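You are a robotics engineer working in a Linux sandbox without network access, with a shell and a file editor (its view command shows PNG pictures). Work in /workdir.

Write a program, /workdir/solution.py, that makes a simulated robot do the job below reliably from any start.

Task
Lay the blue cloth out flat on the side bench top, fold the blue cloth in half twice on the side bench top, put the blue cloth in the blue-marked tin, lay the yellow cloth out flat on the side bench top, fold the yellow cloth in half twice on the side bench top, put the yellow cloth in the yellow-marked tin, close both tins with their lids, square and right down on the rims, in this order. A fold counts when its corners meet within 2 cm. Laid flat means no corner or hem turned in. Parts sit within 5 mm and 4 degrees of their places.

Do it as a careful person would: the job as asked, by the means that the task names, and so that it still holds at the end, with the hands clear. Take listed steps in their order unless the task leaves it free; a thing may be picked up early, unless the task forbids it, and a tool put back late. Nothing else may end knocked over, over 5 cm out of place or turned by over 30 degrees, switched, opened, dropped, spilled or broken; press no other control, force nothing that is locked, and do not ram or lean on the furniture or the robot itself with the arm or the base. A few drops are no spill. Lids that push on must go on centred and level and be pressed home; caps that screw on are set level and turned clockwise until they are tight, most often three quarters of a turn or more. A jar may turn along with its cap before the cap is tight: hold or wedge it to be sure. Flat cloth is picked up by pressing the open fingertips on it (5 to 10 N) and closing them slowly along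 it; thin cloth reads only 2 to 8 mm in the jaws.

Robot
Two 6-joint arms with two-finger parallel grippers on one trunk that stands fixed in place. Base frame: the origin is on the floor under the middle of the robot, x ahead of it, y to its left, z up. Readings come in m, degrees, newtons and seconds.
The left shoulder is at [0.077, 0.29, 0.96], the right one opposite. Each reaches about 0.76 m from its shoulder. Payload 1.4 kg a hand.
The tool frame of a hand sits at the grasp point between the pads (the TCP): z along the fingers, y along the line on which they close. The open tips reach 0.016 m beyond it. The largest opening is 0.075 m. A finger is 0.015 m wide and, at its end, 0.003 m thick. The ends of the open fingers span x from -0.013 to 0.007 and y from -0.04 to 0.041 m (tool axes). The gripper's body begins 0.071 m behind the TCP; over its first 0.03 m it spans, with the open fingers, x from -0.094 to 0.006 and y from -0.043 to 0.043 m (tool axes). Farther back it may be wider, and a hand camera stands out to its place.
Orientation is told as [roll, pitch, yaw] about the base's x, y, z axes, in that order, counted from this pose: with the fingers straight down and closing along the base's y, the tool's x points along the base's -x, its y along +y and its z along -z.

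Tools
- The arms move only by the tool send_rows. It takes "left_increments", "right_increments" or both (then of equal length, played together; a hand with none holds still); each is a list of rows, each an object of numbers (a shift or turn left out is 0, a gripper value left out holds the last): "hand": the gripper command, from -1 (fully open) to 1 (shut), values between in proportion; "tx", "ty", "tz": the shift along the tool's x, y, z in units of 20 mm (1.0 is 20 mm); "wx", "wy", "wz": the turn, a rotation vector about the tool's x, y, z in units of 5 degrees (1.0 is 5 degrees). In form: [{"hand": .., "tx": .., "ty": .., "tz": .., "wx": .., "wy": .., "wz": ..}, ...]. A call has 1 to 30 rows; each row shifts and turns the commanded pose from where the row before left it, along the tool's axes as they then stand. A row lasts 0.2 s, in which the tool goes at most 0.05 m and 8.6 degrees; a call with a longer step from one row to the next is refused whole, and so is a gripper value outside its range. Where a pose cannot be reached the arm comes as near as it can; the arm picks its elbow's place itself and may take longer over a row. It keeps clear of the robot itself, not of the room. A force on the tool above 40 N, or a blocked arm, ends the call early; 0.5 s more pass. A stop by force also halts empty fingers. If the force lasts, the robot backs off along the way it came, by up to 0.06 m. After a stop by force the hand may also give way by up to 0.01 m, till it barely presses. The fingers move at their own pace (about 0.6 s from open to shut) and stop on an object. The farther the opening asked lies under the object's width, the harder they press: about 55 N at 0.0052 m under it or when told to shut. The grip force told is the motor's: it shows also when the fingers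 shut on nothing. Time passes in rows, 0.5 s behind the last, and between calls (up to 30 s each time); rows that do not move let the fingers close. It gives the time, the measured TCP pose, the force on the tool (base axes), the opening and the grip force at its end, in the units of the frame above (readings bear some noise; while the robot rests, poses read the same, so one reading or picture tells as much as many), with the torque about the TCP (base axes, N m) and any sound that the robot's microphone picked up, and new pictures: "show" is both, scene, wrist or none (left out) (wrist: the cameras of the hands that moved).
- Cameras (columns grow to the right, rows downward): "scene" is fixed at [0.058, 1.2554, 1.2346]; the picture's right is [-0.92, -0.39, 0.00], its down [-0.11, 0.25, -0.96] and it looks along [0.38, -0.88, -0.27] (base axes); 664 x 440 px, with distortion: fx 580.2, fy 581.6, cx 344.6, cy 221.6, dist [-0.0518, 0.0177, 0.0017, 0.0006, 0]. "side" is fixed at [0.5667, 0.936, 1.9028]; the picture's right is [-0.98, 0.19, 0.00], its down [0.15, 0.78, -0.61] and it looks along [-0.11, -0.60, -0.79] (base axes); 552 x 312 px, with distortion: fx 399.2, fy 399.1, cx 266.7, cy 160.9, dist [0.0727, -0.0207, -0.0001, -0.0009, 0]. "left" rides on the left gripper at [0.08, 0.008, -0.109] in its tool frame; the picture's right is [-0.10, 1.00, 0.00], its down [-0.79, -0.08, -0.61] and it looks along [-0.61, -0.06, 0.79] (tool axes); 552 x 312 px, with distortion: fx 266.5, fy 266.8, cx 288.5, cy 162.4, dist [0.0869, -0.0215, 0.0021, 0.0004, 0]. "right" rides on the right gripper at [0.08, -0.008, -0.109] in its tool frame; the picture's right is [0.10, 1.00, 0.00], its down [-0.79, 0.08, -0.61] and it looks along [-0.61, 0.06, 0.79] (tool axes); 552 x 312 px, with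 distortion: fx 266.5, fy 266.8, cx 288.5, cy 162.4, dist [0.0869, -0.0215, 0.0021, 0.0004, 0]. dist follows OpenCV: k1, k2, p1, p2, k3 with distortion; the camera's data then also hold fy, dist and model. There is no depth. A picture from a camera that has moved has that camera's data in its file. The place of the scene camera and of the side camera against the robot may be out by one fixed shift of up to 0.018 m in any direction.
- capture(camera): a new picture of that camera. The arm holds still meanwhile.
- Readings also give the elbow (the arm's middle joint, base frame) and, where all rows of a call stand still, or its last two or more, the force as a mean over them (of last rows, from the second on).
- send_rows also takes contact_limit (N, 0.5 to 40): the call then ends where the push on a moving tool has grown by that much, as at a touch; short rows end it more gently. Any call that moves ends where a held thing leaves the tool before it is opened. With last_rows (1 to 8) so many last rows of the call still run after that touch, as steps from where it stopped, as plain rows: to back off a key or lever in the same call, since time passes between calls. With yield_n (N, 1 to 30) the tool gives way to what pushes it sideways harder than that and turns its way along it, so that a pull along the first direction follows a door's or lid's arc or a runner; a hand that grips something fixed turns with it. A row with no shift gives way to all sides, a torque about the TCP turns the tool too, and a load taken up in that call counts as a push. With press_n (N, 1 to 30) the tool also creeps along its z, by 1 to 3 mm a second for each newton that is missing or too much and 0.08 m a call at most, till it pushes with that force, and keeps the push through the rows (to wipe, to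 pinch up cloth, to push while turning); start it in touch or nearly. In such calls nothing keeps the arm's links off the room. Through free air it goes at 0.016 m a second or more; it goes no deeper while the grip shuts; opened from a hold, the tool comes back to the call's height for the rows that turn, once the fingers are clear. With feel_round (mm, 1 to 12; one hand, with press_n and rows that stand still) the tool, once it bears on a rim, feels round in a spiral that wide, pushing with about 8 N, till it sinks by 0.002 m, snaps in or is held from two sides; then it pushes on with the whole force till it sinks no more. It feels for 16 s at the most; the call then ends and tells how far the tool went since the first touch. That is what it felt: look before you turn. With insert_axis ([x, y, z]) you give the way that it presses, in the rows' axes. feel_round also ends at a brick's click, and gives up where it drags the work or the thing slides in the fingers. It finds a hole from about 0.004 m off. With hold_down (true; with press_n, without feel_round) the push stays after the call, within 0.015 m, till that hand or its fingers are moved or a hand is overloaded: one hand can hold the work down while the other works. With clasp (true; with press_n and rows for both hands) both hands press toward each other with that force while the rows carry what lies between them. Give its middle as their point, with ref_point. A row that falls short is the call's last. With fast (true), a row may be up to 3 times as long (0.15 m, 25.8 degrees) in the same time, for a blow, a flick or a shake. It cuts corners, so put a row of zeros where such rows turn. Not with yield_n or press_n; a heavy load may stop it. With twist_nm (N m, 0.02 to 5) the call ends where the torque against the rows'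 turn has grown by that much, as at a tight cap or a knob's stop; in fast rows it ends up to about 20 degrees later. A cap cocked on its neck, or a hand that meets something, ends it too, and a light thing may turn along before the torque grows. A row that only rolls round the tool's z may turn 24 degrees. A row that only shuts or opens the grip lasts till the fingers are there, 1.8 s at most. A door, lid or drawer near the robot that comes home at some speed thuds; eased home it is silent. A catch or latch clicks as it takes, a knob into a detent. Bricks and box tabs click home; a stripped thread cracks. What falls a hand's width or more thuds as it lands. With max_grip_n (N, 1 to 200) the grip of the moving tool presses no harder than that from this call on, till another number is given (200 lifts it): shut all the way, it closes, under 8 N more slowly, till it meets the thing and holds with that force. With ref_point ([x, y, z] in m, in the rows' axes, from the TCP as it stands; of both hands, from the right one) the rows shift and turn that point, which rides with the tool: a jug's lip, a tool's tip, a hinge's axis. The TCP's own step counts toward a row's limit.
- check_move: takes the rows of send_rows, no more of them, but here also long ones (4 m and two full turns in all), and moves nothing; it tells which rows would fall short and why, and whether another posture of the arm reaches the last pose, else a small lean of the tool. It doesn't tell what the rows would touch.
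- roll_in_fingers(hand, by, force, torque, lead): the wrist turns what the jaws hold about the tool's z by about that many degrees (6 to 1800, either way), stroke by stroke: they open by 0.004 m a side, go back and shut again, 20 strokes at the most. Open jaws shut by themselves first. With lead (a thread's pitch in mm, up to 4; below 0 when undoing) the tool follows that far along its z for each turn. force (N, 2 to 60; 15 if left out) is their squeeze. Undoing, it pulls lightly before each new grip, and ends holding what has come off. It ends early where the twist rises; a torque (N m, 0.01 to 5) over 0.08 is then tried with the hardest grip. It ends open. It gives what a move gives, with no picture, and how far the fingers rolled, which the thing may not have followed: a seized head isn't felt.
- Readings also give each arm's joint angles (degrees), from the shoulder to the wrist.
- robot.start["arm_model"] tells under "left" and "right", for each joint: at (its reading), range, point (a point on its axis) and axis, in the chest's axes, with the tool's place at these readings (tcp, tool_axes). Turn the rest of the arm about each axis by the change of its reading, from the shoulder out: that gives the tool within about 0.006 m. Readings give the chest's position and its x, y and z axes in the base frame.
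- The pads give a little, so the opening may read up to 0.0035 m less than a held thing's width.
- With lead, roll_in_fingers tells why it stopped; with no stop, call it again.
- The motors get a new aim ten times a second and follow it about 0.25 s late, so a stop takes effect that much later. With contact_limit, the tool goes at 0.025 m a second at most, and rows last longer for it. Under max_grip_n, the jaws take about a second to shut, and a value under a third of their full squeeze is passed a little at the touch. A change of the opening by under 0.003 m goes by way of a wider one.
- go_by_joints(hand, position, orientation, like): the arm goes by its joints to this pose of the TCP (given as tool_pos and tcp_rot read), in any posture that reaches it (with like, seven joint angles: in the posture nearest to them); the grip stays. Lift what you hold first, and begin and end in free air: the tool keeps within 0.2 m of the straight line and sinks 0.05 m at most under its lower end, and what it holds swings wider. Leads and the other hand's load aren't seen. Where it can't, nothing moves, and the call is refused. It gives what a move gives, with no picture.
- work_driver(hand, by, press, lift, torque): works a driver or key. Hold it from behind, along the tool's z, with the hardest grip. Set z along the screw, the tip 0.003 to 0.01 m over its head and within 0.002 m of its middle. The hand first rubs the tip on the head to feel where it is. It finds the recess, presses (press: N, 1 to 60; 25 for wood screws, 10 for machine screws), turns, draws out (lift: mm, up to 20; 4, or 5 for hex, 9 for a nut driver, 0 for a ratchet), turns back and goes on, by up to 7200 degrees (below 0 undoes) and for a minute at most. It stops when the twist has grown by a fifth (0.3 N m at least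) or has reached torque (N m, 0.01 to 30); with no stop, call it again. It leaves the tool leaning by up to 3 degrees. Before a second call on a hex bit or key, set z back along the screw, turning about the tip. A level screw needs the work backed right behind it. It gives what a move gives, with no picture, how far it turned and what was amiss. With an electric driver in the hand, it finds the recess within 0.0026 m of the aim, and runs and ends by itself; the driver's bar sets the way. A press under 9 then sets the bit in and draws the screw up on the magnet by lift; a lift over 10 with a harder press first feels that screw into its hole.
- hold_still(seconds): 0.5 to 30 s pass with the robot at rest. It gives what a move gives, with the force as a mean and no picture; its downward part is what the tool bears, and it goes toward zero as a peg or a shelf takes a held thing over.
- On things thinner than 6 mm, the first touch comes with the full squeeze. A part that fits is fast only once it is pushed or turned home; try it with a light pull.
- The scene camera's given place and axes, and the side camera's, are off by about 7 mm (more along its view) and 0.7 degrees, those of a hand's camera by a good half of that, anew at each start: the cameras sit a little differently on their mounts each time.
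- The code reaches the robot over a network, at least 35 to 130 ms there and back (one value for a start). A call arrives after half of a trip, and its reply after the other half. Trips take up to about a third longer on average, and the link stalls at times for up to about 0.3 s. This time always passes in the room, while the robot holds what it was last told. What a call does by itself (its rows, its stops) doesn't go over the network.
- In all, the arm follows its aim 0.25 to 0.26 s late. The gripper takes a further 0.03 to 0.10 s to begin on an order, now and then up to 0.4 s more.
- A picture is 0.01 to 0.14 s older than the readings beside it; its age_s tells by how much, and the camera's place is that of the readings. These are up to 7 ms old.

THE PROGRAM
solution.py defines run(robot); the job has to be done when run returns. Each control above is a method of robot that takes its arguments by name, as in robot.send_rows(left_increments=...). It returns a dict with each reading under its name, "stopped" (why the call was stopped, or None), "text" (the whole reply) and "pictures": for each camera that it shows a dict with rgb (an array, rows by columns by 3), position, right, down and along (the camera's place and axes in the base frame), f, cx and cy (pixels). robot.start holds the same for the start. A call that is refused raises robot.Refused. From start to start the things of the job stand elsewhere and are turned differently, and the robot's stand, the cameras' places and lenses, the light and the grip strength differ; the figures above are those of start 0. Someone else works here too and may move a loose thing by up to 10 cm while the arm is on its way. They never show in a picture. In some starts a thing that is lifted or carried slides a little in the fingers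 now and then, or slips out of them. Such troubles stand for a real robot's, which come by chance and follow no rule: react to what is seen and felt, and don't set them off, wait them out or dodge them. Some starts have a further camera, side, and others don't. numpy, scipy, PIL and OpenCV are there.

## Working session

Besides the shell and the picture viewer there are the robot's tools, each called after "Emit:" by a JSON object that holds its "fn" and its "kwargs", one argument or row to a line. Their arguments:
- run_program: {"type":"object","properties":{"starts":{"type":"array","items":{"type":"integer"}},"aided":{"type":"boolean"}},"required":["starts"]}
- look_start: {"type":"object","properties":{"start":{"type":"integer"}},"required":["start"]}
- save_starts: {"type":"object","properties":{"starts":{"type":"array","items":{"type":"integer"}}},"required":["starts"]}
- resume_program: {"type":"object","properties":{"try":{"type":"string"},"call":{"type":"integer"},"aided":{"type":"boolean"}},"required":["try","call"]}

Start 0 reads:
time: 0.0
left_tool_pos: [0.3076, 0.1293, 0.9953]
left_tcp_rot: [-0.5, 0.1, -0.4]
left_contact_force: [-0.7, 0.5, 0.1]
left_ft_torque: [0.03, 0.0, 0.04]
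left_finger_gap: 0.075
left_gripper_force: 0.1
left_joint angles: [30.1, 14.4, 0.0, 84.9, 80.6, 89.5, 29.8]
left_elbow: [0.1341, 0.2568, 1.216]
right_tool_pos: [0.3261, -0.5222, 0.9503]
right_tcp_rot: [-0.9, -0.5, -0.6]
right_contact_force: [0.1, 0.7, -0.1]
right_ft_torque: [-0.02, 0.02, 0.02]
right_finger_gap: 0.075
right_gripper_force: 0.1
right_joint angles: [-35.4, 23.7, 0.0, 82.6, 72.9, 90.5, -34.8]
right_elbow: [0.1619, -0.3732, 1.202]
chest position: [-0.0001, -0.0, 0.96]
chest axes: [[1.0, -0.0004, 0.0], [0.0004, 1.0, 0.0], [0.0, 0.0, 1.0]]
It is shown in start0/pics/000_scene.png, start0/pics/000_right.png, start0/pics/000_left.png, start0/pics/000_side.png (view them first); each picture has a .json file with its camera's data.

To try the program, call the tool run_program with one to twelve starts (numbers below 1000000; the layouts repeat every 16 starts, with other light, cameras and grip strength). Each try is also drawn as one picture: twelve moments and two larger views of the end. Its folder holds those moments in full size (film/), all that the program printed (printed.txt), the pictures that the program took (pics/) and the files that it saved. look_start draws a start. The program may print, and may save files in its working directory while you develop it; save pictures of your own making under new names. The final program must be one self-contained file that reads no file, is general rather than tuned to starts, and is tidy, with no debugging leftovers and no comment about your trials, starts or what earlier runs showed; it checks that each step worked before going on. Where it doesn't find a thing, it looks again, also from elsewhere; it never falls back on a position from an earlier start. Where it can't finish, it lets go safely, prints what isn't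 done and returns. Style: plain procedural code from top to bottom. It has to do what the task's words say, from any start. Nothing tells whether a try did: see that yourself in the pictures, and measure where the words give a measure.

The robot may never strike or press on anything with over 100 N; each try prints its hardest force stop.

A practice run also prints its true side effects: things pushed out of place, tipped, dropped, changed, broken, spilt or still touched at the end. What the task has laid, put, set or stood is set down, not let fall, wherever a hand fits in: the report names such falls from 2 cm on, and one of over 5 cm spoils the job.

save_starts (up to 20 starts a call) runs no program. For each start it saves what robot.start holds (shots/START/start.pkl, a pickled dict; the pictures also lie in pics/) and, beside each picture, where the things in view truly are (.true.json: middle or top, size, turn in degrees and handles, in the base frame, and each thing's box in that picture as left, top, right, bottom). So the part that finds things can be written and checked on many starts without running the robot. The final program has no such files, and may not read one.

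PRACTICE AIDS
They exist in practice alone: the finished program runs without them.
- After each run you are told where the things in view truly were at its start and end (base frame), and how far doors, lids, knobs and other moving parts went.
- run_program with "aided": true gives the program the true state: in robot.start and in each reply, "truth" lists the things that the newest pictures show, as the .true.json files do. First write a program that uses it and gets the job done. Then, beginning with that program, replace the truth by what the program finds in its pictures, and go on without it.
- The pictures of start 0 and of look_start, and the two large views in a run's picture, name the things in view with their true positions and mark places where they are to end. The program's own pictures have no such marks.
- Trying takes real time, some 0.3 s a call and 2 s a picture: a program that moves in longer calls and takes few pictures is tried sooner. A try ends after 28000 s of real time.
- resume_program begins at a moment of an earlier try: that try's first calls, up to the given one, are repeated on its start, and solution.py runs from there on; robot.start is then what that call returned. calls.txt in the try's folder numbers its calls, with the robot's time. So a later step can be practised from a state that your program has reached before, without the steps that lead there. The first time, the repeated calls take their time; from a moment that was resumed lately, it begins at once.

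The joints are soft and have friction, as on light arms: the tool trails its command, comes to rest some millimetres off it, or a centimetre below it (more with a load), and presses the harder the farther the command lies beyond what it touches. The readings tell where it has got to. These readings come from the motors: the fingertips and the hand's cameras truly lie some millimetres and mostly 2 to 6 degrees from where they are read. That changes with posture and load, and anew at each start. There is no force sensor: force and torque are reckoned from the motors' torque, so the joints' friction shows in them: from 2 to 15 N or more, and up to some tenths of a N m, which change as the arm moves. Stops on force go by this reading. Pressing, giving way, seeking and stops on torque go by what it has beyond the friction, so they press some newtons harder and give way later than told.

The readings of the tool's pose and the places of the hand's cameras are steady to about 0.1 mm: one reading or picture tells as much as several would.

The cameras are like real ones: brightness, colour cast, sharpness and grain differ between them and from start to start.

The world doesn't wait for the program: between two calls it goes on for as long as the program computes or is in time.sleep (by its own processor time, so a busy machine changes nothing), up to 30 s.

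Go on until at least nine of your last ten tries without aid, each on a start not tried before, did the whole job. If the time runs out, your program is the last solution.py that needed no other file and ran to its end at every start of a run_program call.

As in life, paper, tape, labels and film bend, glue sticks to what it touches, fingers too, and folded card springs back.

```bash
cd /workdir; ls -laR . | head -50; nproc; free -g; python3 -c "import numpy, scipy, cv2, PIL, sys; print(numpy.__version__, scipy.__version__, cv2.__version__, PIL.__version__, sys.version)"
```

```text
.:
total 16
drwxr-xr-x  4 agent agent 4096 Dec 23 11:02 .
drwxr-xr-x 22 root  root  4096 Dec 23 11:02 ..
drwxr-xr-x  2 agent agent 4096 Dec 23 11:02 pics
drwxr-xr-x  3 agent agent 4096 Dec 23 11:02 start0

./pics:
total 8
drwxr-xr-x 2 agent agent 4096 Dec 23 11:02 .
drwxr-xr-x 4 agent agent 4096 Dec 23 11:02 ..

./start0:
total 12
drwxr-xr-x 3 agent agent 4096 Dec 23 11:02 .
drwxr-xr-x 4 agent agent 4096 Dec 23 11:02 ..
drwxr-xr-x 2 agent agent 4096 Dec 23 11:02 pics

./start0/pics:
total 1068
drwxr-xr-x 2 agent agent   4096 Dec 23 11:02 .
drwxr-xr-x 3 agent agent   4096 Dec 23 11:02 ..
-rw-r--r-- 1 agent agent    276 Jan  1  1970 000_left.json
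-rw-r--r-- 1 agent agent 212511 Jan  1  1970 000_left.png
-rw-r--r-- 1 agent agent    275 Jan  1  1970 000_right.json
-rw-r--r-- 1 agent agent 197367 Jan  1  1970 000_right.png
-rw-r--r-- 1 agent agent    276 Jan  1  1970 000_scene.json
-rw-r--r-- 1 agent agent 411796 Jan  1  1970 000_scene.png
-rw-r--r-- 1 agent agent    275 Jan  1  1970 000_side.json
-rw-r--r-- 1 agent agent 237982 Jan  1  1970 000_side.png
2
               total        used        free      shared  buff/cache   available
Mem:               3           0           3           0           0           3
Swap:              0           0           0
2.3.5 1.16.1 4.12.0 12.3.0 3.13.15 (main, Aug  5 2026, 12:25:43) [GCC 15.3.0]
```

View /workdir/start0/pics/000_scene.png

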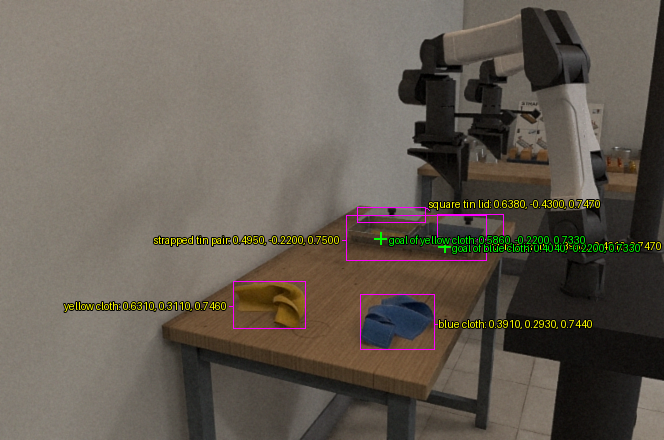

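View /workdir/start0/pics/000_side.png

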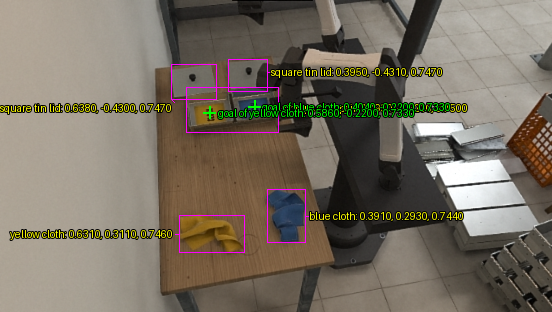

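View /workdir/start0/pics/000_left.png

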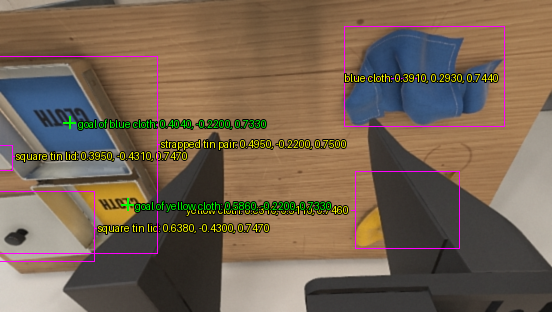

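View /workdir/start0/pics/000_right.png

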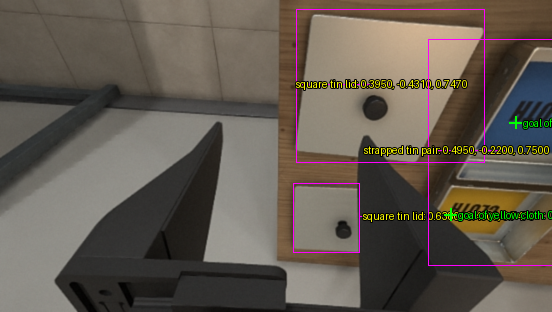

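Emit:
{"fn": "save_starts", "kwargs": {
  "starts": [0,1,2,3,4,5,6,7,8,9,10,11,12,13,14,15]
}}

```text
shots/0: start.pkl, pics/000_scene.true.json, pics/000_right.true.json, pics/000_left.true.json, pics/000_side.true.json
shots/1: start.pkl, pics/000_scene.true.json, pics/000_right.true.json, pics/000_left.true.json, pics/000_side.true.json
shots/2: start.pkl, pics/000_scene.true.json, pics/000_right.true.json, pics/000_left.true.json, pics/000_side.true.json
shots/3: start.pkl, pics/000_scene.true.json, pics/000_right.true.json, pics/000_left.true.json, pics/000_side.true.json
shots/4: start.pkl, pics/000_scene.true.json, pics/000_right.true.json, pics/000_left.true.json, pics/000_side.true.json
shots/5: start.pkl, pics/000_scene.true.json, pics/000_right.true.json, pics/000_left.true.json, pics/000_side.true.json
shots/6: start.pkl, pics/000_scene.true.json, pics/000_right.true.json, pics/000_left.true.json, pics/000_side.true.json
shots/7: start.pkl, pics/000_scene.true.json, pics/000_right.true.json, pics/000_left.true.json, pics/000_side.true.json
shots/8: start.pkl, pics/000_scene.true.json, pics/000_right.true.json, pics/000_left.true.json, pics/000_side.true.json
shots/9: start.pkl, pics/000_scene.true.json, pics/000_right.true.json, pics/000_left.true.json, pics/000_side.true.json
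shots/10: start.pkl, pics/000_scene.true.json, pics/000_right.true.json, pics/000_left.true.json, pics/000_side.true.json
shots/11: start.pkl, pics/000_scene.true.json, pics/000_right.true.json, pics/000_left.true.json, pics/000_side.true.json
shots/12: start.pkl, pics/000_scene.true.json, pics/000_right.true.json, pics/000_left.true.json, pics/000_side.true.json
shots/13: start.pkl, pics/000_scene.true.json, pics/000_right.true.json, pics/000_left.true.json, pics/000_side.true.json
shots/14: start.pkl, pics/000_scene.true.json, pics/000_right.true.json, pics/000_left.true.json, pics/000_side.true.json
shots/15: start.pkl, pics/000_scene.true.json, pics/000_right.true.json, pics/000_left.true.json, pics/000_side.true.json
```

```bash
cd /workdir; cat start0/pics/*.json; ls -R shots | head -40
```

```text
{"position": [0.227, 0.1383, 1.1046], "right": [0.1053, 0.9944, -0.009], "down": [0.7867, -0.0777, 0.6124], "along": [0.6082, -0.0716, -0.7905], "f": 266.5, "cx": 288.5, "cy": 162.4, "fy": 266.8, "dist": [0.0869, -0.0215, 0.0021, 0.0004, 0], "model": "radial", "age_s": 0.052}{"position": [0.245, -0.5272, 1.0595], "right": [-0.085, 0.9962, -0.0158], "down": [0.7824, 0.0766, 0.6181], "along": [0.617, 0.0402, -0.7859], "f": 266.5, "cx": 288.5, "cy": 162.4, "fy": 266.8, "dist": [0.0869, -0.0215, 0.0021, 0.0004, 0], "model": "radial", "age_s": 0.015}{"position": [0.058, 1.2554, 1.2346], "right": [-0.9194, -0.3933, 0.0], "down": [-0.1075, 0.2513, -0.9619], "along": [0.3783, -0.8844, -0.2733], "f": 580.2, "cx": 344.6, "cy": 221.6, "fy": 581.6, "dist": [-0.0518, 0.0177, 0.0017, 0.0006, 0], "model": "radial", "age_s": 0.049}{"position": [0.5667, 0.936, 1.9028], "right": [-0.9821, 0.1882, 0.0], "down": [0.1496, 0.7806, -0.6068], "along": [-0.1142, -0.596, -0.7948], "f": 399.2, "cx":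 266.7, "cy": 160.9, "fy": 399.1, "dist": [0.0727, -0.0207, -0.0001, -0.0009, 0], "model": "radial", "age_s": 0.06}shots:
0
1
10
11
12
13
14
15
2
3
4
5
6
7
8
9

shots/0:
pics
start.pkl

shots/0/pics:
000_left.json
000_left.png
000_left.true.json
000_right.json
000_right.png
000_right.true.json
000_scene.json
000_scene.png
000_scene.true.json
000_side.json
000_side.png
000_side.true.json

shots/1:
pics
start.pkl
```

```bash
cd /workdir; cat shots/0/pics/000_side.true.json; echo; python3 -c "
import pickle,pprint
s=pickle.load(open('shots/0/start.pkl','rb'))
for k,v in s.items():
    if k=='pictures':
        for c,p in v.items(): print(c,{a:(b.shape if a=='rgb' else b) for a,b in p.items()})
    else: print(k,':'); pprint.pprint(v,width=160)
"
```

```text
{"time_s": 0.0, "things": [{"name": "blue cloth", "centre": [0.391, 0.293, 0.744], "corners": [[0.336, 0.218, 0.747], [0.436, 0.21, 0.742], [0.419, 0.382, 0.739], [0.364, 0.39, 0.733]], "top_z": 0.771, "own_corners": [[0.364, 0.39, 0.733], [0.393, 0.325, 0.731], [0.427, 0.254, 0.742], [0.334, 0.336, 0.731]], "lies_open": 0.29, "box": [267, 189, 305, 242]}, {"name": "side bench top", "top": [0.534, -0.04, 0.73], "size": [1.0, 0.508], "yaw": -90.0}, {"name": "blue-marked tin", "top": [0.404, -0.22, 0.733], "size": [0.154, 0.154], "yaw": -90.0}, {"name": "yellow cloth", "centre": [0.631, 0.311, 0.746], "corners": [[0.728, 0.233, 0.731], [0.727, 0.323, 0.756], [0.539, 0.385, 0.738], [0.57, 0.302, 0.756]], "top_z": 0.785, "own_corners": [[0.539, 0.385, 0.738], [0.576, 0.339, 0.731], [0.733, 0.276, 0.731], [0.698, 0.356, 0.732]], "lies_open": 0.3, "box": [179, 215, 244, 252]}, {"name": "yellow-marked tin", "top": [0.586, -0.22, 0.733], "size": [0.154, 0.154], "yaw": -90.0}, {"name": "square tin lid", "centre": [0.395, -0.431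, 0.747], "size": [0.177, 0.177, 0.035], "yaw": -93.0, "tilt": 0, "foot_top_z": [0.73, 0.765], "box": [228, 59, 267, 91]}, {"name": "square tin lid", "centre": [0.638, -0.43, 0.747], "size": [0.177, 0.177, 0.035], "yaw": 92.0, "tilt": 0, "foot_top_z": [0.73, 0.765], "box": [171, 64, 216, 99]}, {"name": "strapped tin pair", "centre": [0.495, -0.22, 0.75], "size": [0.167, 0.348, 0.04], "yaw": -90.0, "tilt": 0, "foot_top_z": [0.73, 0.77], "box": [186, 87, 278, 132]}]}
stopped :
None
text :
('time: 0.0\n'
 'left_tool_pos: [0.3076, 0.1293, 0.9953]\n'
 'left_tcp_rot: [-0.5, 0.1, -0.4]\n'
 'left_contact_force: [-0.7, 0.5, 0.1]\n'
 'left_ft_torque: [0.03, 0.0, 0.04]\n'
 'left_finger_gap: 0.075\n'
 'left_gripper_force: 0.1\n'
 'left_joint angles: [30.1, 14.4, 0.0, 84.9, 80.6, 89.5, 29.8]\n'
 'left_elbow: [0.1341, 0.2568, 1.216]\n'
 'right_tool_pos: [0.3261, -0.5222, 0.9503]\n'
 'right_tcp_rot: [-0.9, -0.5, -0.6]\n'
 'right_contact_force: [0.1, 0.7, -0.1]\n'
 'right_ft_torque: [-0.02, 0.02, 0.02]\n'
 'right_finger_gap: 0.075\n'
 'right_gripper_force: 0.1\n'
 'right_joint angles: [-35.4, 23.7, 0.0, 82.6, 72.9, 90.5, -34.8]\n'
 'right_elbow: [0.1619, -0.3732, 1.202]\n'
 'chest position: [-0.0001, -0.0, 0.96]\n'
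 'chest axes: [[1.0, -0.0004, 0.0], [0.0004, 1.0, 0.0], [0.0, 0.0, 1.0]]')
time :
0.0
left_tool_pos :
[0.3076, 0.1293, 0.9953]
left_tcp_rot :
[-0.5, 0.1, -0.4]
left_contact_force :
[-0.7, 0.5, 0.1]
left_ft_torque :
[0.03, 0.0, 0.04]
left_finger_gap :
0.075
left_gripper_force :
0.1
left_joint angles :
[30.1, 14.4, 0.0, 84.9, 80.6, 89.5, 29.8]
left_elbow :
[0.1341, 0.2568, 1.216]
right_tool_pos :
[0.3261, -0.5222, 0.9503]
right_tcp_rot :
[-0.9, -0.5, -0.6]
right_contact_force :
[0.1, 0.7, -0.1]
right_ft_torque :
[-0.02, 0.02, 0.02]
right_finger_gap :
0.075
right_gripper_force :
0.1
right_joint angles :
[-35.4, 23.7, 0.0, 82.6, 72.9, 90.5, -34.8]
right_elbow :
[0.1619, -0.3732, 1.202]
chest position :
[-0.0001, -0.0, 0.96]
chest axes :
[[1.0, -0.0004, 0.0], [0.0004, 1.0, 0.0], [0.0, 0.0, 1.0]]
scene {'position': array([0.058 , 1.2554, 1.2346]), 'right': array([-0.9194, -0.3933,  0.    ]), 'down': array([-0.1075,  0.2513, -0.9619]), 'along': array([ 0.3783, -0.8844, -0.2733]), 'f': 580.2, 'cx': 344.6, 'cy': 221.6, 'fy': 581.6, 'dist': array([-0.0518,  0.0177,  0.0017,  0.0006,  0.    ]), 'model': 'radial', 'age_s': 0.049, 'rgb': (440, 664, 3)}
right {'position': array([ 0.245 , -0.5272,  1.0595]), 'right': array([-0.085 ,  0.9962, -0.0158]), 'down': array([0.7824, 0.0766, 0.6181]), 'along': array([ 0.617 ,  0.0402, -0.7859]), 'f': 266.5, 'cx': 288.5, 'cy': 162.4, 'fy': 266.8, 'dist': array([ 0.0869, -0.0215,  0.0021,  0.0004,  0.    ]), 'model': 'radial', 'age_s': 0.015, 'rgb': (312, 552, 3)}
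left {'position': array([0.227 , 0.1383, 1.1046]), 'right': array([ 0.1053,  0.9944, -0.009 ]), 'down': array([ 0.7867, -0.0777,  0.6124]), 'along': array([ 0.6082, -0.0716, -0.7905]), 'f': 266.5, 'cx': 288.5, 'cy': 162.4, 'fy': 266.8, 'dist': array([ 0.0869, -0.0215,  0.0021,  0.0004,  0.    ]), 'model': 'radial', 'age_s': 0.052, 'rgb': (312, 552, 3)}
side {'position': array([0.5667, 0.936 , 1.9028]), 'right': array([-0.9821,  0.1882,  0.    ]), 'down': array([ 0.1496,  0.7806, -0.6068]), 'along': array([-0.1142, -0.596 , -0.7948]), 'f': 399.2, 'cx': 266.7, 'cy': 160.9, 'fy': 399.1, 'dist': array([ 0.0727, -0.0207, -0.0001, -0.0009,  0.    ]), 'model': 'radial', 'age_s': 0.06, 'rgb': (312, 552, 3)}
arm_model :
{'left': {'at': [30.12, 14.38, 0.0, 84.86, 80.57, 89.5, 29.77],
          'axis': [[0.0, 0.0, -1.0],
                   [0.5019, 0.8649, 0.0],
                   [0.0, 0.0, 0.0],
                   [0.5019, 0.8649, 0.0],
                   [0.5019, 0.8649, 0.0],
                   [0.8649, -0.5019, 0.0033],
                   [0.0015, 0.0091, 1.0]],
          'point': [[0.06, 0.3, -0.0409],
                    [0.0773, 0.2899, 0.0],
                    [0.0773, 0.2899, 0.0],
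                    [0.134, 0.257, 0.2557],
                    [0.3515, 0.1308, 0.2756],
                    [0.3859, 0.1109, 0.2018],
                    [0.3516, 0.1304, 0.1663]],
          'range': [[-148.0, 173.0], [-88.0, 118.0], [0.0, 0.0], [2.0, 175.0], [-88.0, 88.0], [2.0, 178.0], [-118.0, 118.0]],
          'slides': [False, False, False, False, False, False, False],
          'tcp': [0.3075, 0.1295, 0.0354],
          'tool_axes': [[-1.0, 0.0062, 0.0014], [0.0062, 0.9999, -0.0091], [-0.0015, -0.0091, -1.0]]},
 'right': {'at': [-35.45, 23.66, 0.0, 82.56, 72.89, 90.45, -34.84],
           'axis': [[0.0, 0.0, 1.0],
                    [0.58, 0.8146, 0.0],
                    [0.0, 0.0, 0.0],
                    [0.58, 0.8146, 0.0],
                    [0.58, 0.8146, 0.0],
                    [-0.8145, 0.5799, -0.0154],
                    [0.008, -0.0154, -0.9999]],
           'point': [[0.06, -0.3, -0.0409],
                     [0.0763, -0.3116, 0.0],
                     [0.0763, -0.3116, 0.0],
                     [0.1626, -0.373, 0.2418],
                     [0.3679, -0.5192, 0.231],
                     [0.401, -0.5428, 0.1576],
                     [0.3691, -0.5204, 0.1217]],
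           'range': [[-148.0, 173.0], [-88.0, 118.0], [0.0, 0.0], [2.0, 175.0], [-88.0, 88.0], [2.0, 178.0], [-118.0, 118.0]],
           'slides': [False, False, False, False, False, False, False],
           'tcp': [0.3262, -0.522, -0.0097],
           'tool_axes': [[-0.9999, 0.0107, -0.0082], [0.0108, 0.9998, -0.0153], [0.008, -0.0154, -0.9999]]}}
```

```bash
cd /workdir; pip list 2>/dev/null; which gcc g++ cc; ls /workdir/pics; df -h /workdir
```

```text
Filesystem      Size  Used Avail Use% Mounted on
/dev/vda        252G  1.4G   80G   2% /which: no gcc in (/usr/local/sbin:/usr/local/bin:/usr/sbin:/usr/bin:/sbin:/bin)
which: no g++ in (/usr/local/sbin:/usr/local/bin:/usr/sbin:/usr/bin:/sbin:/bin)
which: no cc in (/usr/local/sbin:/usr/local/bin:/usr/sbin:/usr/bin:/sbin:/bin)
```

```bash
cd /workdir; mkdir -p dev view; cat > dev/summ.py <<'EOF'
import json,glob,pickle,numpy as np,cv2
for s in range(16):
    th={}
    for f in glob.glob(f'shots/{s}/pics/*.true.json'):
        for t in json.load(open(f))['things']:
            key=(t['name'],tuple(t.get('centre',t.get('top'))))
            th[key]=t
    st=pickle.load(open(f'shots/{s}/start.pkl','rb'))
    print('---',s,list(st['pictures']),st['left_tool_pos'],st['right_tool_pos'],st['chest position'],st['pictures']['scene']['position'])
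    for k in sorted(th):
        t=th[k]
        print('   ',k,t.get('size',''),t.get('yaw',''),t.get('lies_open',''),t.get('top_z',''))
EOF
python3 dev/summ.py
python3 - <<'EOF'
import cv2,numpy as np
for cam in ['scene','left','right']:
    ims=[cv2.resize(cv2.imread(f'/workdir/shots/{s}/pics/000_{cam}.png'),(498,330 if cam=='scene' else 282)) for s in range(16)]
    cv2.imwrite(f'/workdir/view/all_{cam}.png',np.vstack([np.hstack(ims[i*4:i*4+4]) for i in range(4)]))
EOF
```

```text
--- 0 ['scene', 'right', 'left', 'side'] [0.3076, 0.1293, 0.9953] [0.3261, -0.5222, 0.9503] [-0.0001, -0.0, 0.96] [0.058  1.2554 1.2346]
    ('blue cloth', (0.391, 0.293, 0.744))   0.29 0.771
    ('blue-marked tin', (0.404, -0.22, 0.733)) [0.154, 0.154] -90.0  
    ('side bench top', (0.534, -0.04, 0.73)) [1.0, 0.508] -90.0  
    ('square tin lid', (0.395, -0.431, 0.747)) [0.177, 0.177, 0.035] -93.0  
    ('square tin lid', (0.638, -0.43, 0.747)) [0.177, 0.177, 0.035] 92.0  
    ('strapped tin pair', (0.495, -0.22, 0.75)) [0.167, 0.348, 0.04] -90.0  
    ('yellow cloth', (0.631, 0.311, 0.746))   0.3 0.785
    ('yellow-marked tin', (0.586, -0.22, 0.733)) [0.154, 0.154] -90.0  
--- 1 ['scene', 'right', 'left', 'side'] [0.3481, 0.1882, 0.9492] [0.2746, -0.4389, 0.9673] [0.0001, -0.0001, 0.9598] [ 0.5353 -1.2781  1.4442]
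    ('blue cloth', (0.357, 0.35, 0.745))   0.31 0.777
    ('blue-marked tin', (0.404, -0.17, 0.733)) [0.154, 0.154] -90.0  
    ('side bench top', (0.534, 0.01, 0.73)) [1.0, 0.508] -90.0  
    ('square tin lid', (0.395, -0.374, 0.747)) [0.177, 0.177, 0.035] -80.0  
    ('square tin lid', (0.666, -0.364, 0.747)) [0.177, 0.177, 0.035] -92.0  
    ('strapped tin pair', (0.495, -0.17, 0.75)) [0.167, 0.348, 0.04] -90.0  
    ('yellow cloth', (0.638, 0.291, 0.746))   0.32 0.78
    ('yellow-marked tin', (0.586, -0.17, 0.733)) [0.154, 0.154] -90.0  
--- 2 ['scene', 'right', 'left', 'side'] [0.3074, 0.1328, 1.0049] [0.2663, -0.4634, 1.0058] [-0.0, 0.0001, 0.9598] [0.0457 1.2819 1.1515]
    ('blue cloth', (0.307, 0.226, 0.745))   0.42 0.78
    ('blue-marked tin', (0.354, -0.22, 0.733)) [0.154, 0.154] -90.0  
    ('side bench top', (0.484, -0.04, 0.73)) [1.0, 0.508] -90.0  
    ('square tin lid', (0.396, -0.425, 0.747)) [0.177, 0.177, 0.035] -178.0  
    ('square tin lid', (0.645, -0.42, 0.747)) [0.177, 0.177, 0.035] 7.0  
    ('strapped tin pair', (0.445, -0.22, 0.75)) [0.167, 0.348, 0.04] -90.0  
    ('yellow cloth', (0.537, 0.342, 0.744))   0.31 0.778
    ('yellow-marked tin', (0.536, -0.22, 0.733)) [0.154, 0.154] -90.0  
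--- 3 ['scene', 'right', 'left', 'side'] [0.3494, 0.1848, 0.9487] [0.3245, -0.5213, 0.9509] [-0.0002, 0.0001, 0.9598] [0.395  0.9737 1.1585]
    ('blue cloth', (0.424, 0.277, 0.746))   0.36 0.779
    ('blue-marked tin', (0.404, -0.22, 0.733)) [0.154, 0.154] -90.0  
    ('side bench top', (0.534, -0.04, 0.73)) [1.0, 0.508] -90.0  
    ('square tin lid', (0.422, -0.431, 0.747)) [0.177, 0.177, 0.035] -99.0  
    ('square tin lid', (0.666, -0.428, 0.747)) [0.177, 0.177, 0.035] -169.0  
    ('strapped tin pair', (0.495, -0.22, 0.75)) [0.167, 0.348, 0.04] -90.0  
    ('yellow cloth', (0.658, 0.287, 0.741))   0.39 0.773
    ('yellow-marked tin', (0.586, -0.22, 0.733)) [0.154, 0.154] -90.0  
--- 4 ['scene', 'right', 'left', 'side'] [0.2825, 0.1818, 1.0151] [0.3486, -0.4864, 0.9481] [-0.0001, -0.0001, 0.96] [0.1961 1.0235 1.1079]
    ('blue cloth', (0.264, 0.274, 0.744))   0.3 0.775
    ('blue-marked tin', (0.304, -0.17, 0.733)) [0.154, 0.154] -90.0  
    ('side bench top', (0.434, 0.01, 0.73)) [1.0, 0.508] -90.0  
    ('square tin lid', (0.279, -0.377, 0.747)) [0.177, 0.177, 0.035] -93.0  
    ('square tin lid', (0.581, -0.374, 0.747)) [0.177, 0.177, 0.035] -97.0  
    ('strapped tin pair', (0.395, -0.17, 0.75)) [0.167, 0.348, 0.04] -90.0  
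    ('yellow cloth', (0.51, 0.283, 0.744))   0.27 0.774
    ('yellow-marked tin', (0.486, -0.17, 0.733)) [0.154, 0.154] -90.0  
--- 5 ['scene', 'right', 'left', 'side'] [0.3107, 0.1146, 0.9835] [0.2659, -0.4653, 0.9932] [0.0001, -0.0, 0.9601] [0.0337 0.8898 1.2565]
    ('blue cloth', (0.34, 0.295, 0.741))   0.32 0.769
    ('blue-marked tin', (0.304, -0.22, 0.733)) [0.154, 0.154] -90.0  
    ('side bench top', (0.434, -0.04, 0.73)) [1.0, 0.508] -90.0  
    ('square tin lid', (0.286, -0.438, 0.747)) [0.177, 0.177, 0.035] -85.0  
    ('square tin lid', (0.564, -0.436, 0.747)) [0.177, 0.177, 0.035] -92.0  
    ('strapped tin pair', (0.395, -0.22, 0.75)) [0.167, 0.348, 0.04] -90.0  
    ('yellow cloth', (0.548, 0.312, 0.747))   0.3 0.784
    ('yellow-marked tin', (0.486, -0.22, 0.733)) [0.154, 0.154] -90.0  
--- 6 ['scene', 'right', 'left', 'side'] [0.2678, 0.0393, 0.9499] [0.2272, -0.4994, 0.9693] [-0.0001, 0.0001, 0.9599] [ 0.5526 -1.1481  1.1693]
    ('blue cloth', (0.386, 0.224, 0.745))   0.31 0.775
    ('blue-marked tin', (0.404, -0.32, 0.733)) [0.154, 0.154] -90.0  
    ('side bench top', (0.534, -0.14, 0.73)) [1.0, 0.508] -90.0  
    ('square tin lid', (0.398, -0.525, 0.747)) [0.177, 0.177, 0.035] -80.0  
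    ('square tin lid', (0.645, -0.525, 0.747)) [0.177, 0.177, 0.035] -100.0  
    ('strapped tin pair', (0.495, -0.32, 0.75)) [0.167, 0.348, 0.04] -90.0  
    ('yellow cloth', (0.571, 0.174, 0.748))   0.21 0.798
    ('yellow-marked tin', (0.586, -0.32, 0.733)) [0.154, 0.154] -90.0  
--- 7 ['scene', 'right', 'left', 'side'] [0.3151, 0.1132, 0.949] [0.3468, -0.186, 0.9494] [0.0, 0.0, 0.96] [ 0.3145 -1.3296  1.4361]
    ('blue cloth', (0.321, 0.336, 0.748))   0.3 0.783
    ('blue-marked tin', (0.354, -0.22, 0.733)) [0.154, 0.154] -90.0  
    ('side bench top', (0.484, -0.04, 0.73)) [1.0, 0.508] -90.0  
    ('square tin lid', (0.344, -0.415, 0.747)) [0.177, 0.177, 0.035] -94.0  
    ('square tin lid', (0.62, -0.419, 0.747)) [0.177, 0.177, 0.035] -96.0  
    ('strapped tin pair', (0.445, -0.22, 0.75)) [0.167, 0.348, 0.04] -90.0  
    ('yellow cloth', (0.598, 0.325, 0.744))   0.37 0.779
    ('yellow-marked tin', (0.536, -0.22, 0.733)) [0.154, 0.154] -90.0  
--- 8 ['scene', 'right', 'left', 'side'] [0.3117, 0.1254, 0.9488] [0.327, -0.5246, 0.95] [-0.0001, 0.0, 0.9602] [0.5371 0.9474 1.2096]
    ('blue cloth', (0.331, 0.227, 0.746))   0.3 0.773
    ('blue-marked tin', (0.304, -0.22, 0.733)) [0.154, 0.154] -90.0  
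    ('side bench top', (0.434, -0.04, 0.73)) [1.0, 0.508] -90.0  
    ('square tin lid', (0.299, -0.44, 0.747)) [0.177, 0.177, 0.035] -90.0  
    ('square tin lid', (0.565, -0.427, 0.747)) [0.177, 0.177, 0.035] -99.0  
    ('strapped tin pair', (0.395, -0.22, 0.75)) [0.167, 0.348, 0.04] -90.0  
    ('yellow cloth', (0.513, 0.245, 0.747))   0.26 0.781
    ('yellow-marked tin', (0.486, -0.22, 0.733)) [0.154, 0.154] -90.0  
--- 9 ['scene', 'right', 'left', 'side'] [0.3143, 0.1143, 0.949] [0.3026, -0.5483, 0.9512] [0.0, -0.0001, 0.9601] [0.1346 1.2481 1.1251]
    ('blue cloth', (0.427, 0.18, 0.746))   0.33 0.78
    ('blue-marked tin', (0.404, -0.27, 0.733)) [0.154, 0.154] -90.0  
    ('side bench top', (0.534, -0.09, 0.73)) [1.0, 0.508] -90.0  
    ('square tin lid', (0.384, -0.486, 0.747)) [0.177, 0.177, 0.035] -95.0  
    ('square tin lid', (0.652, -0.471, 0.747)) [0.177, 0.177, 0.035] -98.0  
    ('strapped tin pair', (0.495, -0.27, 0.75)) [0.167, 0.348, 0.04] -90.0  
    ('yellow cloth', (0.669, 0.225, 0.744))   0.38 0.776
    ('yellow-marked tin', (0.586, -0.27, 0.733)) [0.154, 0.154] -90.0  
--- 10 ['scene', 'right', 'left', 'side'] [0.3488, 0.1872, 0.9492] [0.3461, -0.1877, 0.9488] [-0.0002, -0.0002, 0.9603] [ 0.474  -1.0535  1.1629]
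    ('blue cloth', (0.312, 0.219, 0.747))   0.28 0.773
    ('blue-marked tin', (0.354, -0.22, 0.733)) [0.154, 0.154] -90.0  
    ('side bench top', (0.484, -0.04, 0.73)) [1.0, 0.508] -90.0  
    ('square tin lid', (0.327, -0.416, 0.747)) [0.177, 0.177, 0.035] -88.0  
    ('square tin lid', (0.583, -0.432, 0.747)) [0.177, 0.177, 0.035] -85.0  
    ('strapped tin pair', (0.445, -0.22, 0.75)) [0.167, 0.348, 0.04] -90.0  
    ('yellow cloth', (0.494, 0.258, 0.747))   0.26 0.78
    ('yellow-marked tin', (0.536, -0.22, 0.733)) [0.154, 0.154] -90.0  
--- 11 ['scene', 'right', 'left', 'side'] [0.2681, 0.0372, 0.9513] [0.2303, -0.5023, 0.9693] [-0.0002, -0.0002, 0.9599] [ 0.5615 -1.1048  1.2985]
    ('blue cloth', (0.427, 0.161, 0.744))   0.32 0.773
    ('blue-marked tin', (0.404, -0.32, 0.733)) [0.154, 0.154] -90.0  
    ('side bench top', (0.534, -0.14, 0.73)) [1.0, 0.508] -90.0  
    ('square tin lid', (0.401, -0.534, 0.747)) [0.177, 0.177, 0.035] -86.0  
    ('square tin lid', (0.65, -0.509, 0.747)) [0.177, 0.177, 0.035] -90.0  
    ('strapped tin pair', (0.495, -0.32, 0.75)) [0.167, 0.348, 0.04] -90.0  
    ('yellow cloth', (0.651, 0.153, 0.748))   0.27 0.78
    ('yellow-marked tin', (0.586, -0.32, 0.733)) [0.154, 0.154] -90.0  
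--- 12 ['scene', 'right', 'left', 'side'] [0.3113, 0.1208, 0.9871] [0.2634, -0.4629, 1.0055] [0.0, -0.0001, 0.9598] [0.5475 0.9189 1.3063]
    ('blue cloth', (0.378, 0.237, 0.743))   0.44 0.773
    ('blue-marked tin', (0.354, -0.22, 0.733)) [0.154, 0.154] -90.0  
    ('side bench top', (0.484, -0.04, 0.73)) [1.0, 0.508] -90.0  
    ('square tin lid', (0.327, -0.425, 0.747)) [0.177, 0.177, 0.035] -89.0  
    ('square tin lid', (0.549, -0.42, 0.747)) [0.177, 0.177, 0.035] -88.0  
    ('strapped tin pair', (0.445, -0.22, 0.75)) [0.167, 0.348, 0.04] -90.0  
    ('yellow cloth', (0.578, 0.267, 0.741))   0.34 0.771
    ('yellow-marked tin', (0.536, -0.22, 0.733)) [0.154, 0.154] -90.0  
--- 13 ['scene', 'right', 'left', 'side'] [0.2637, 0.0697, 0.988] [0.2783, -0.5728, 0.9498] [-0.0001, 0.0001, 0.9601] [ 0.6018 -1.1261  1.2264]
    ('blue cloth', (0.438, 0.181, 0.746))   0.31 0.778
    ('blue-marked tin', (0.404, -0.32, 0.733)) [0.154, 0.154] -90.0  
    ('side bench top', (0.534, -0.14, 0.73)) [1.0, 0.508] -90.0  
    ('square tin lid', (0.378, -0.539, 0.747)) [0.177, 0.177, 0.035] -90.0  
    ('square tin lid', (0.607, -0.54, 0.747)) [0.177, 0.177, 0.035] -89.0  
    ('strapped tin pair', (0.495, -0.32, 0.75)) [0.167, 0.348, 0.04] -90.0  
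    ('yellow cloth', (0.658, 0.204, 0.744))   0.39 0.781
    ('yellow-marked tin', (0.586, -0.32, 0.733)) [0.154, 0.154] -90.0  
--- 14 ['scene', 'right', 'left', 'side'] [0.2983, 0.1484, 0.9846] [0.3523, -0.4959, 0.9507] [0.0001, 0.0, 0.96] [0.3534 1.0022 1.2367]
    ('blue cloth', (0.389, 0.355, 0.743))   0.32 0.769
    ('blue-marked tin', (0.354, -0.17, 0.733)) [0.154, 0.154] -90.0  
    ('side bench top', (0.484, 0.01, 0.73)) [1.0, 0.508] -90.0  
    ('square tin lid', (0.375, -0.387, 0.747)) [0.177, 0.177, 0.035] -94.0  
    ('square tin lid', (0.612, -0.377, 0.747)) [0.177, 0.177, 0.035] 99.0  
    ('strapped tin pair', (0.445, -0.17, 0.75)) [0.167, 0.348, 0.04] -90.0  
    ('yellow cloth', (0.603, 0.297, 0.744))   0.35 0.777
    ('yellow-marked tin', (0.536, -0.17, 0.733)) [0.154, 0.154] -90.0  
--- 15 ['scene', 'right', 'left', 'side'] [0.3101, 0.1162, 0.9488] [0.2672, -0.4634, 1.0058] [0.0001, 0.0001, 0.96] [ 0.0138 -0.9756  1.1538]
    ('blue cloth', (0.36, 0.285, 0.745))   0.47 0.787
    ('blue-marked tin', (0.354, -0.22, 0.733)) [0.154, 0.154] -90.0  
    ('side bench top', (0.484, -0.04, 0.73)) [1.0, 0.508] -90.0  
    ('square tin lid', (0.339, -0.428, 0.747)) [0.177, 0.177, 0.035] -82.0  
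    ('square tin lid', (0.587, -0.415, 0.747)) [0.177, 0.177, 0.035] -88.0  
    ('strapped tin pair', (0.445, -0.22, 0.75)) [0.167, 0.348, 0.04] -90.0  
    ('yellow cloth', (0.518, 0.298, 0.745))   0.32 0.777
    ('yellow-marked tin', (0.536, -0.22, 0.733)) [0.154, 0.154] -90.0  
```

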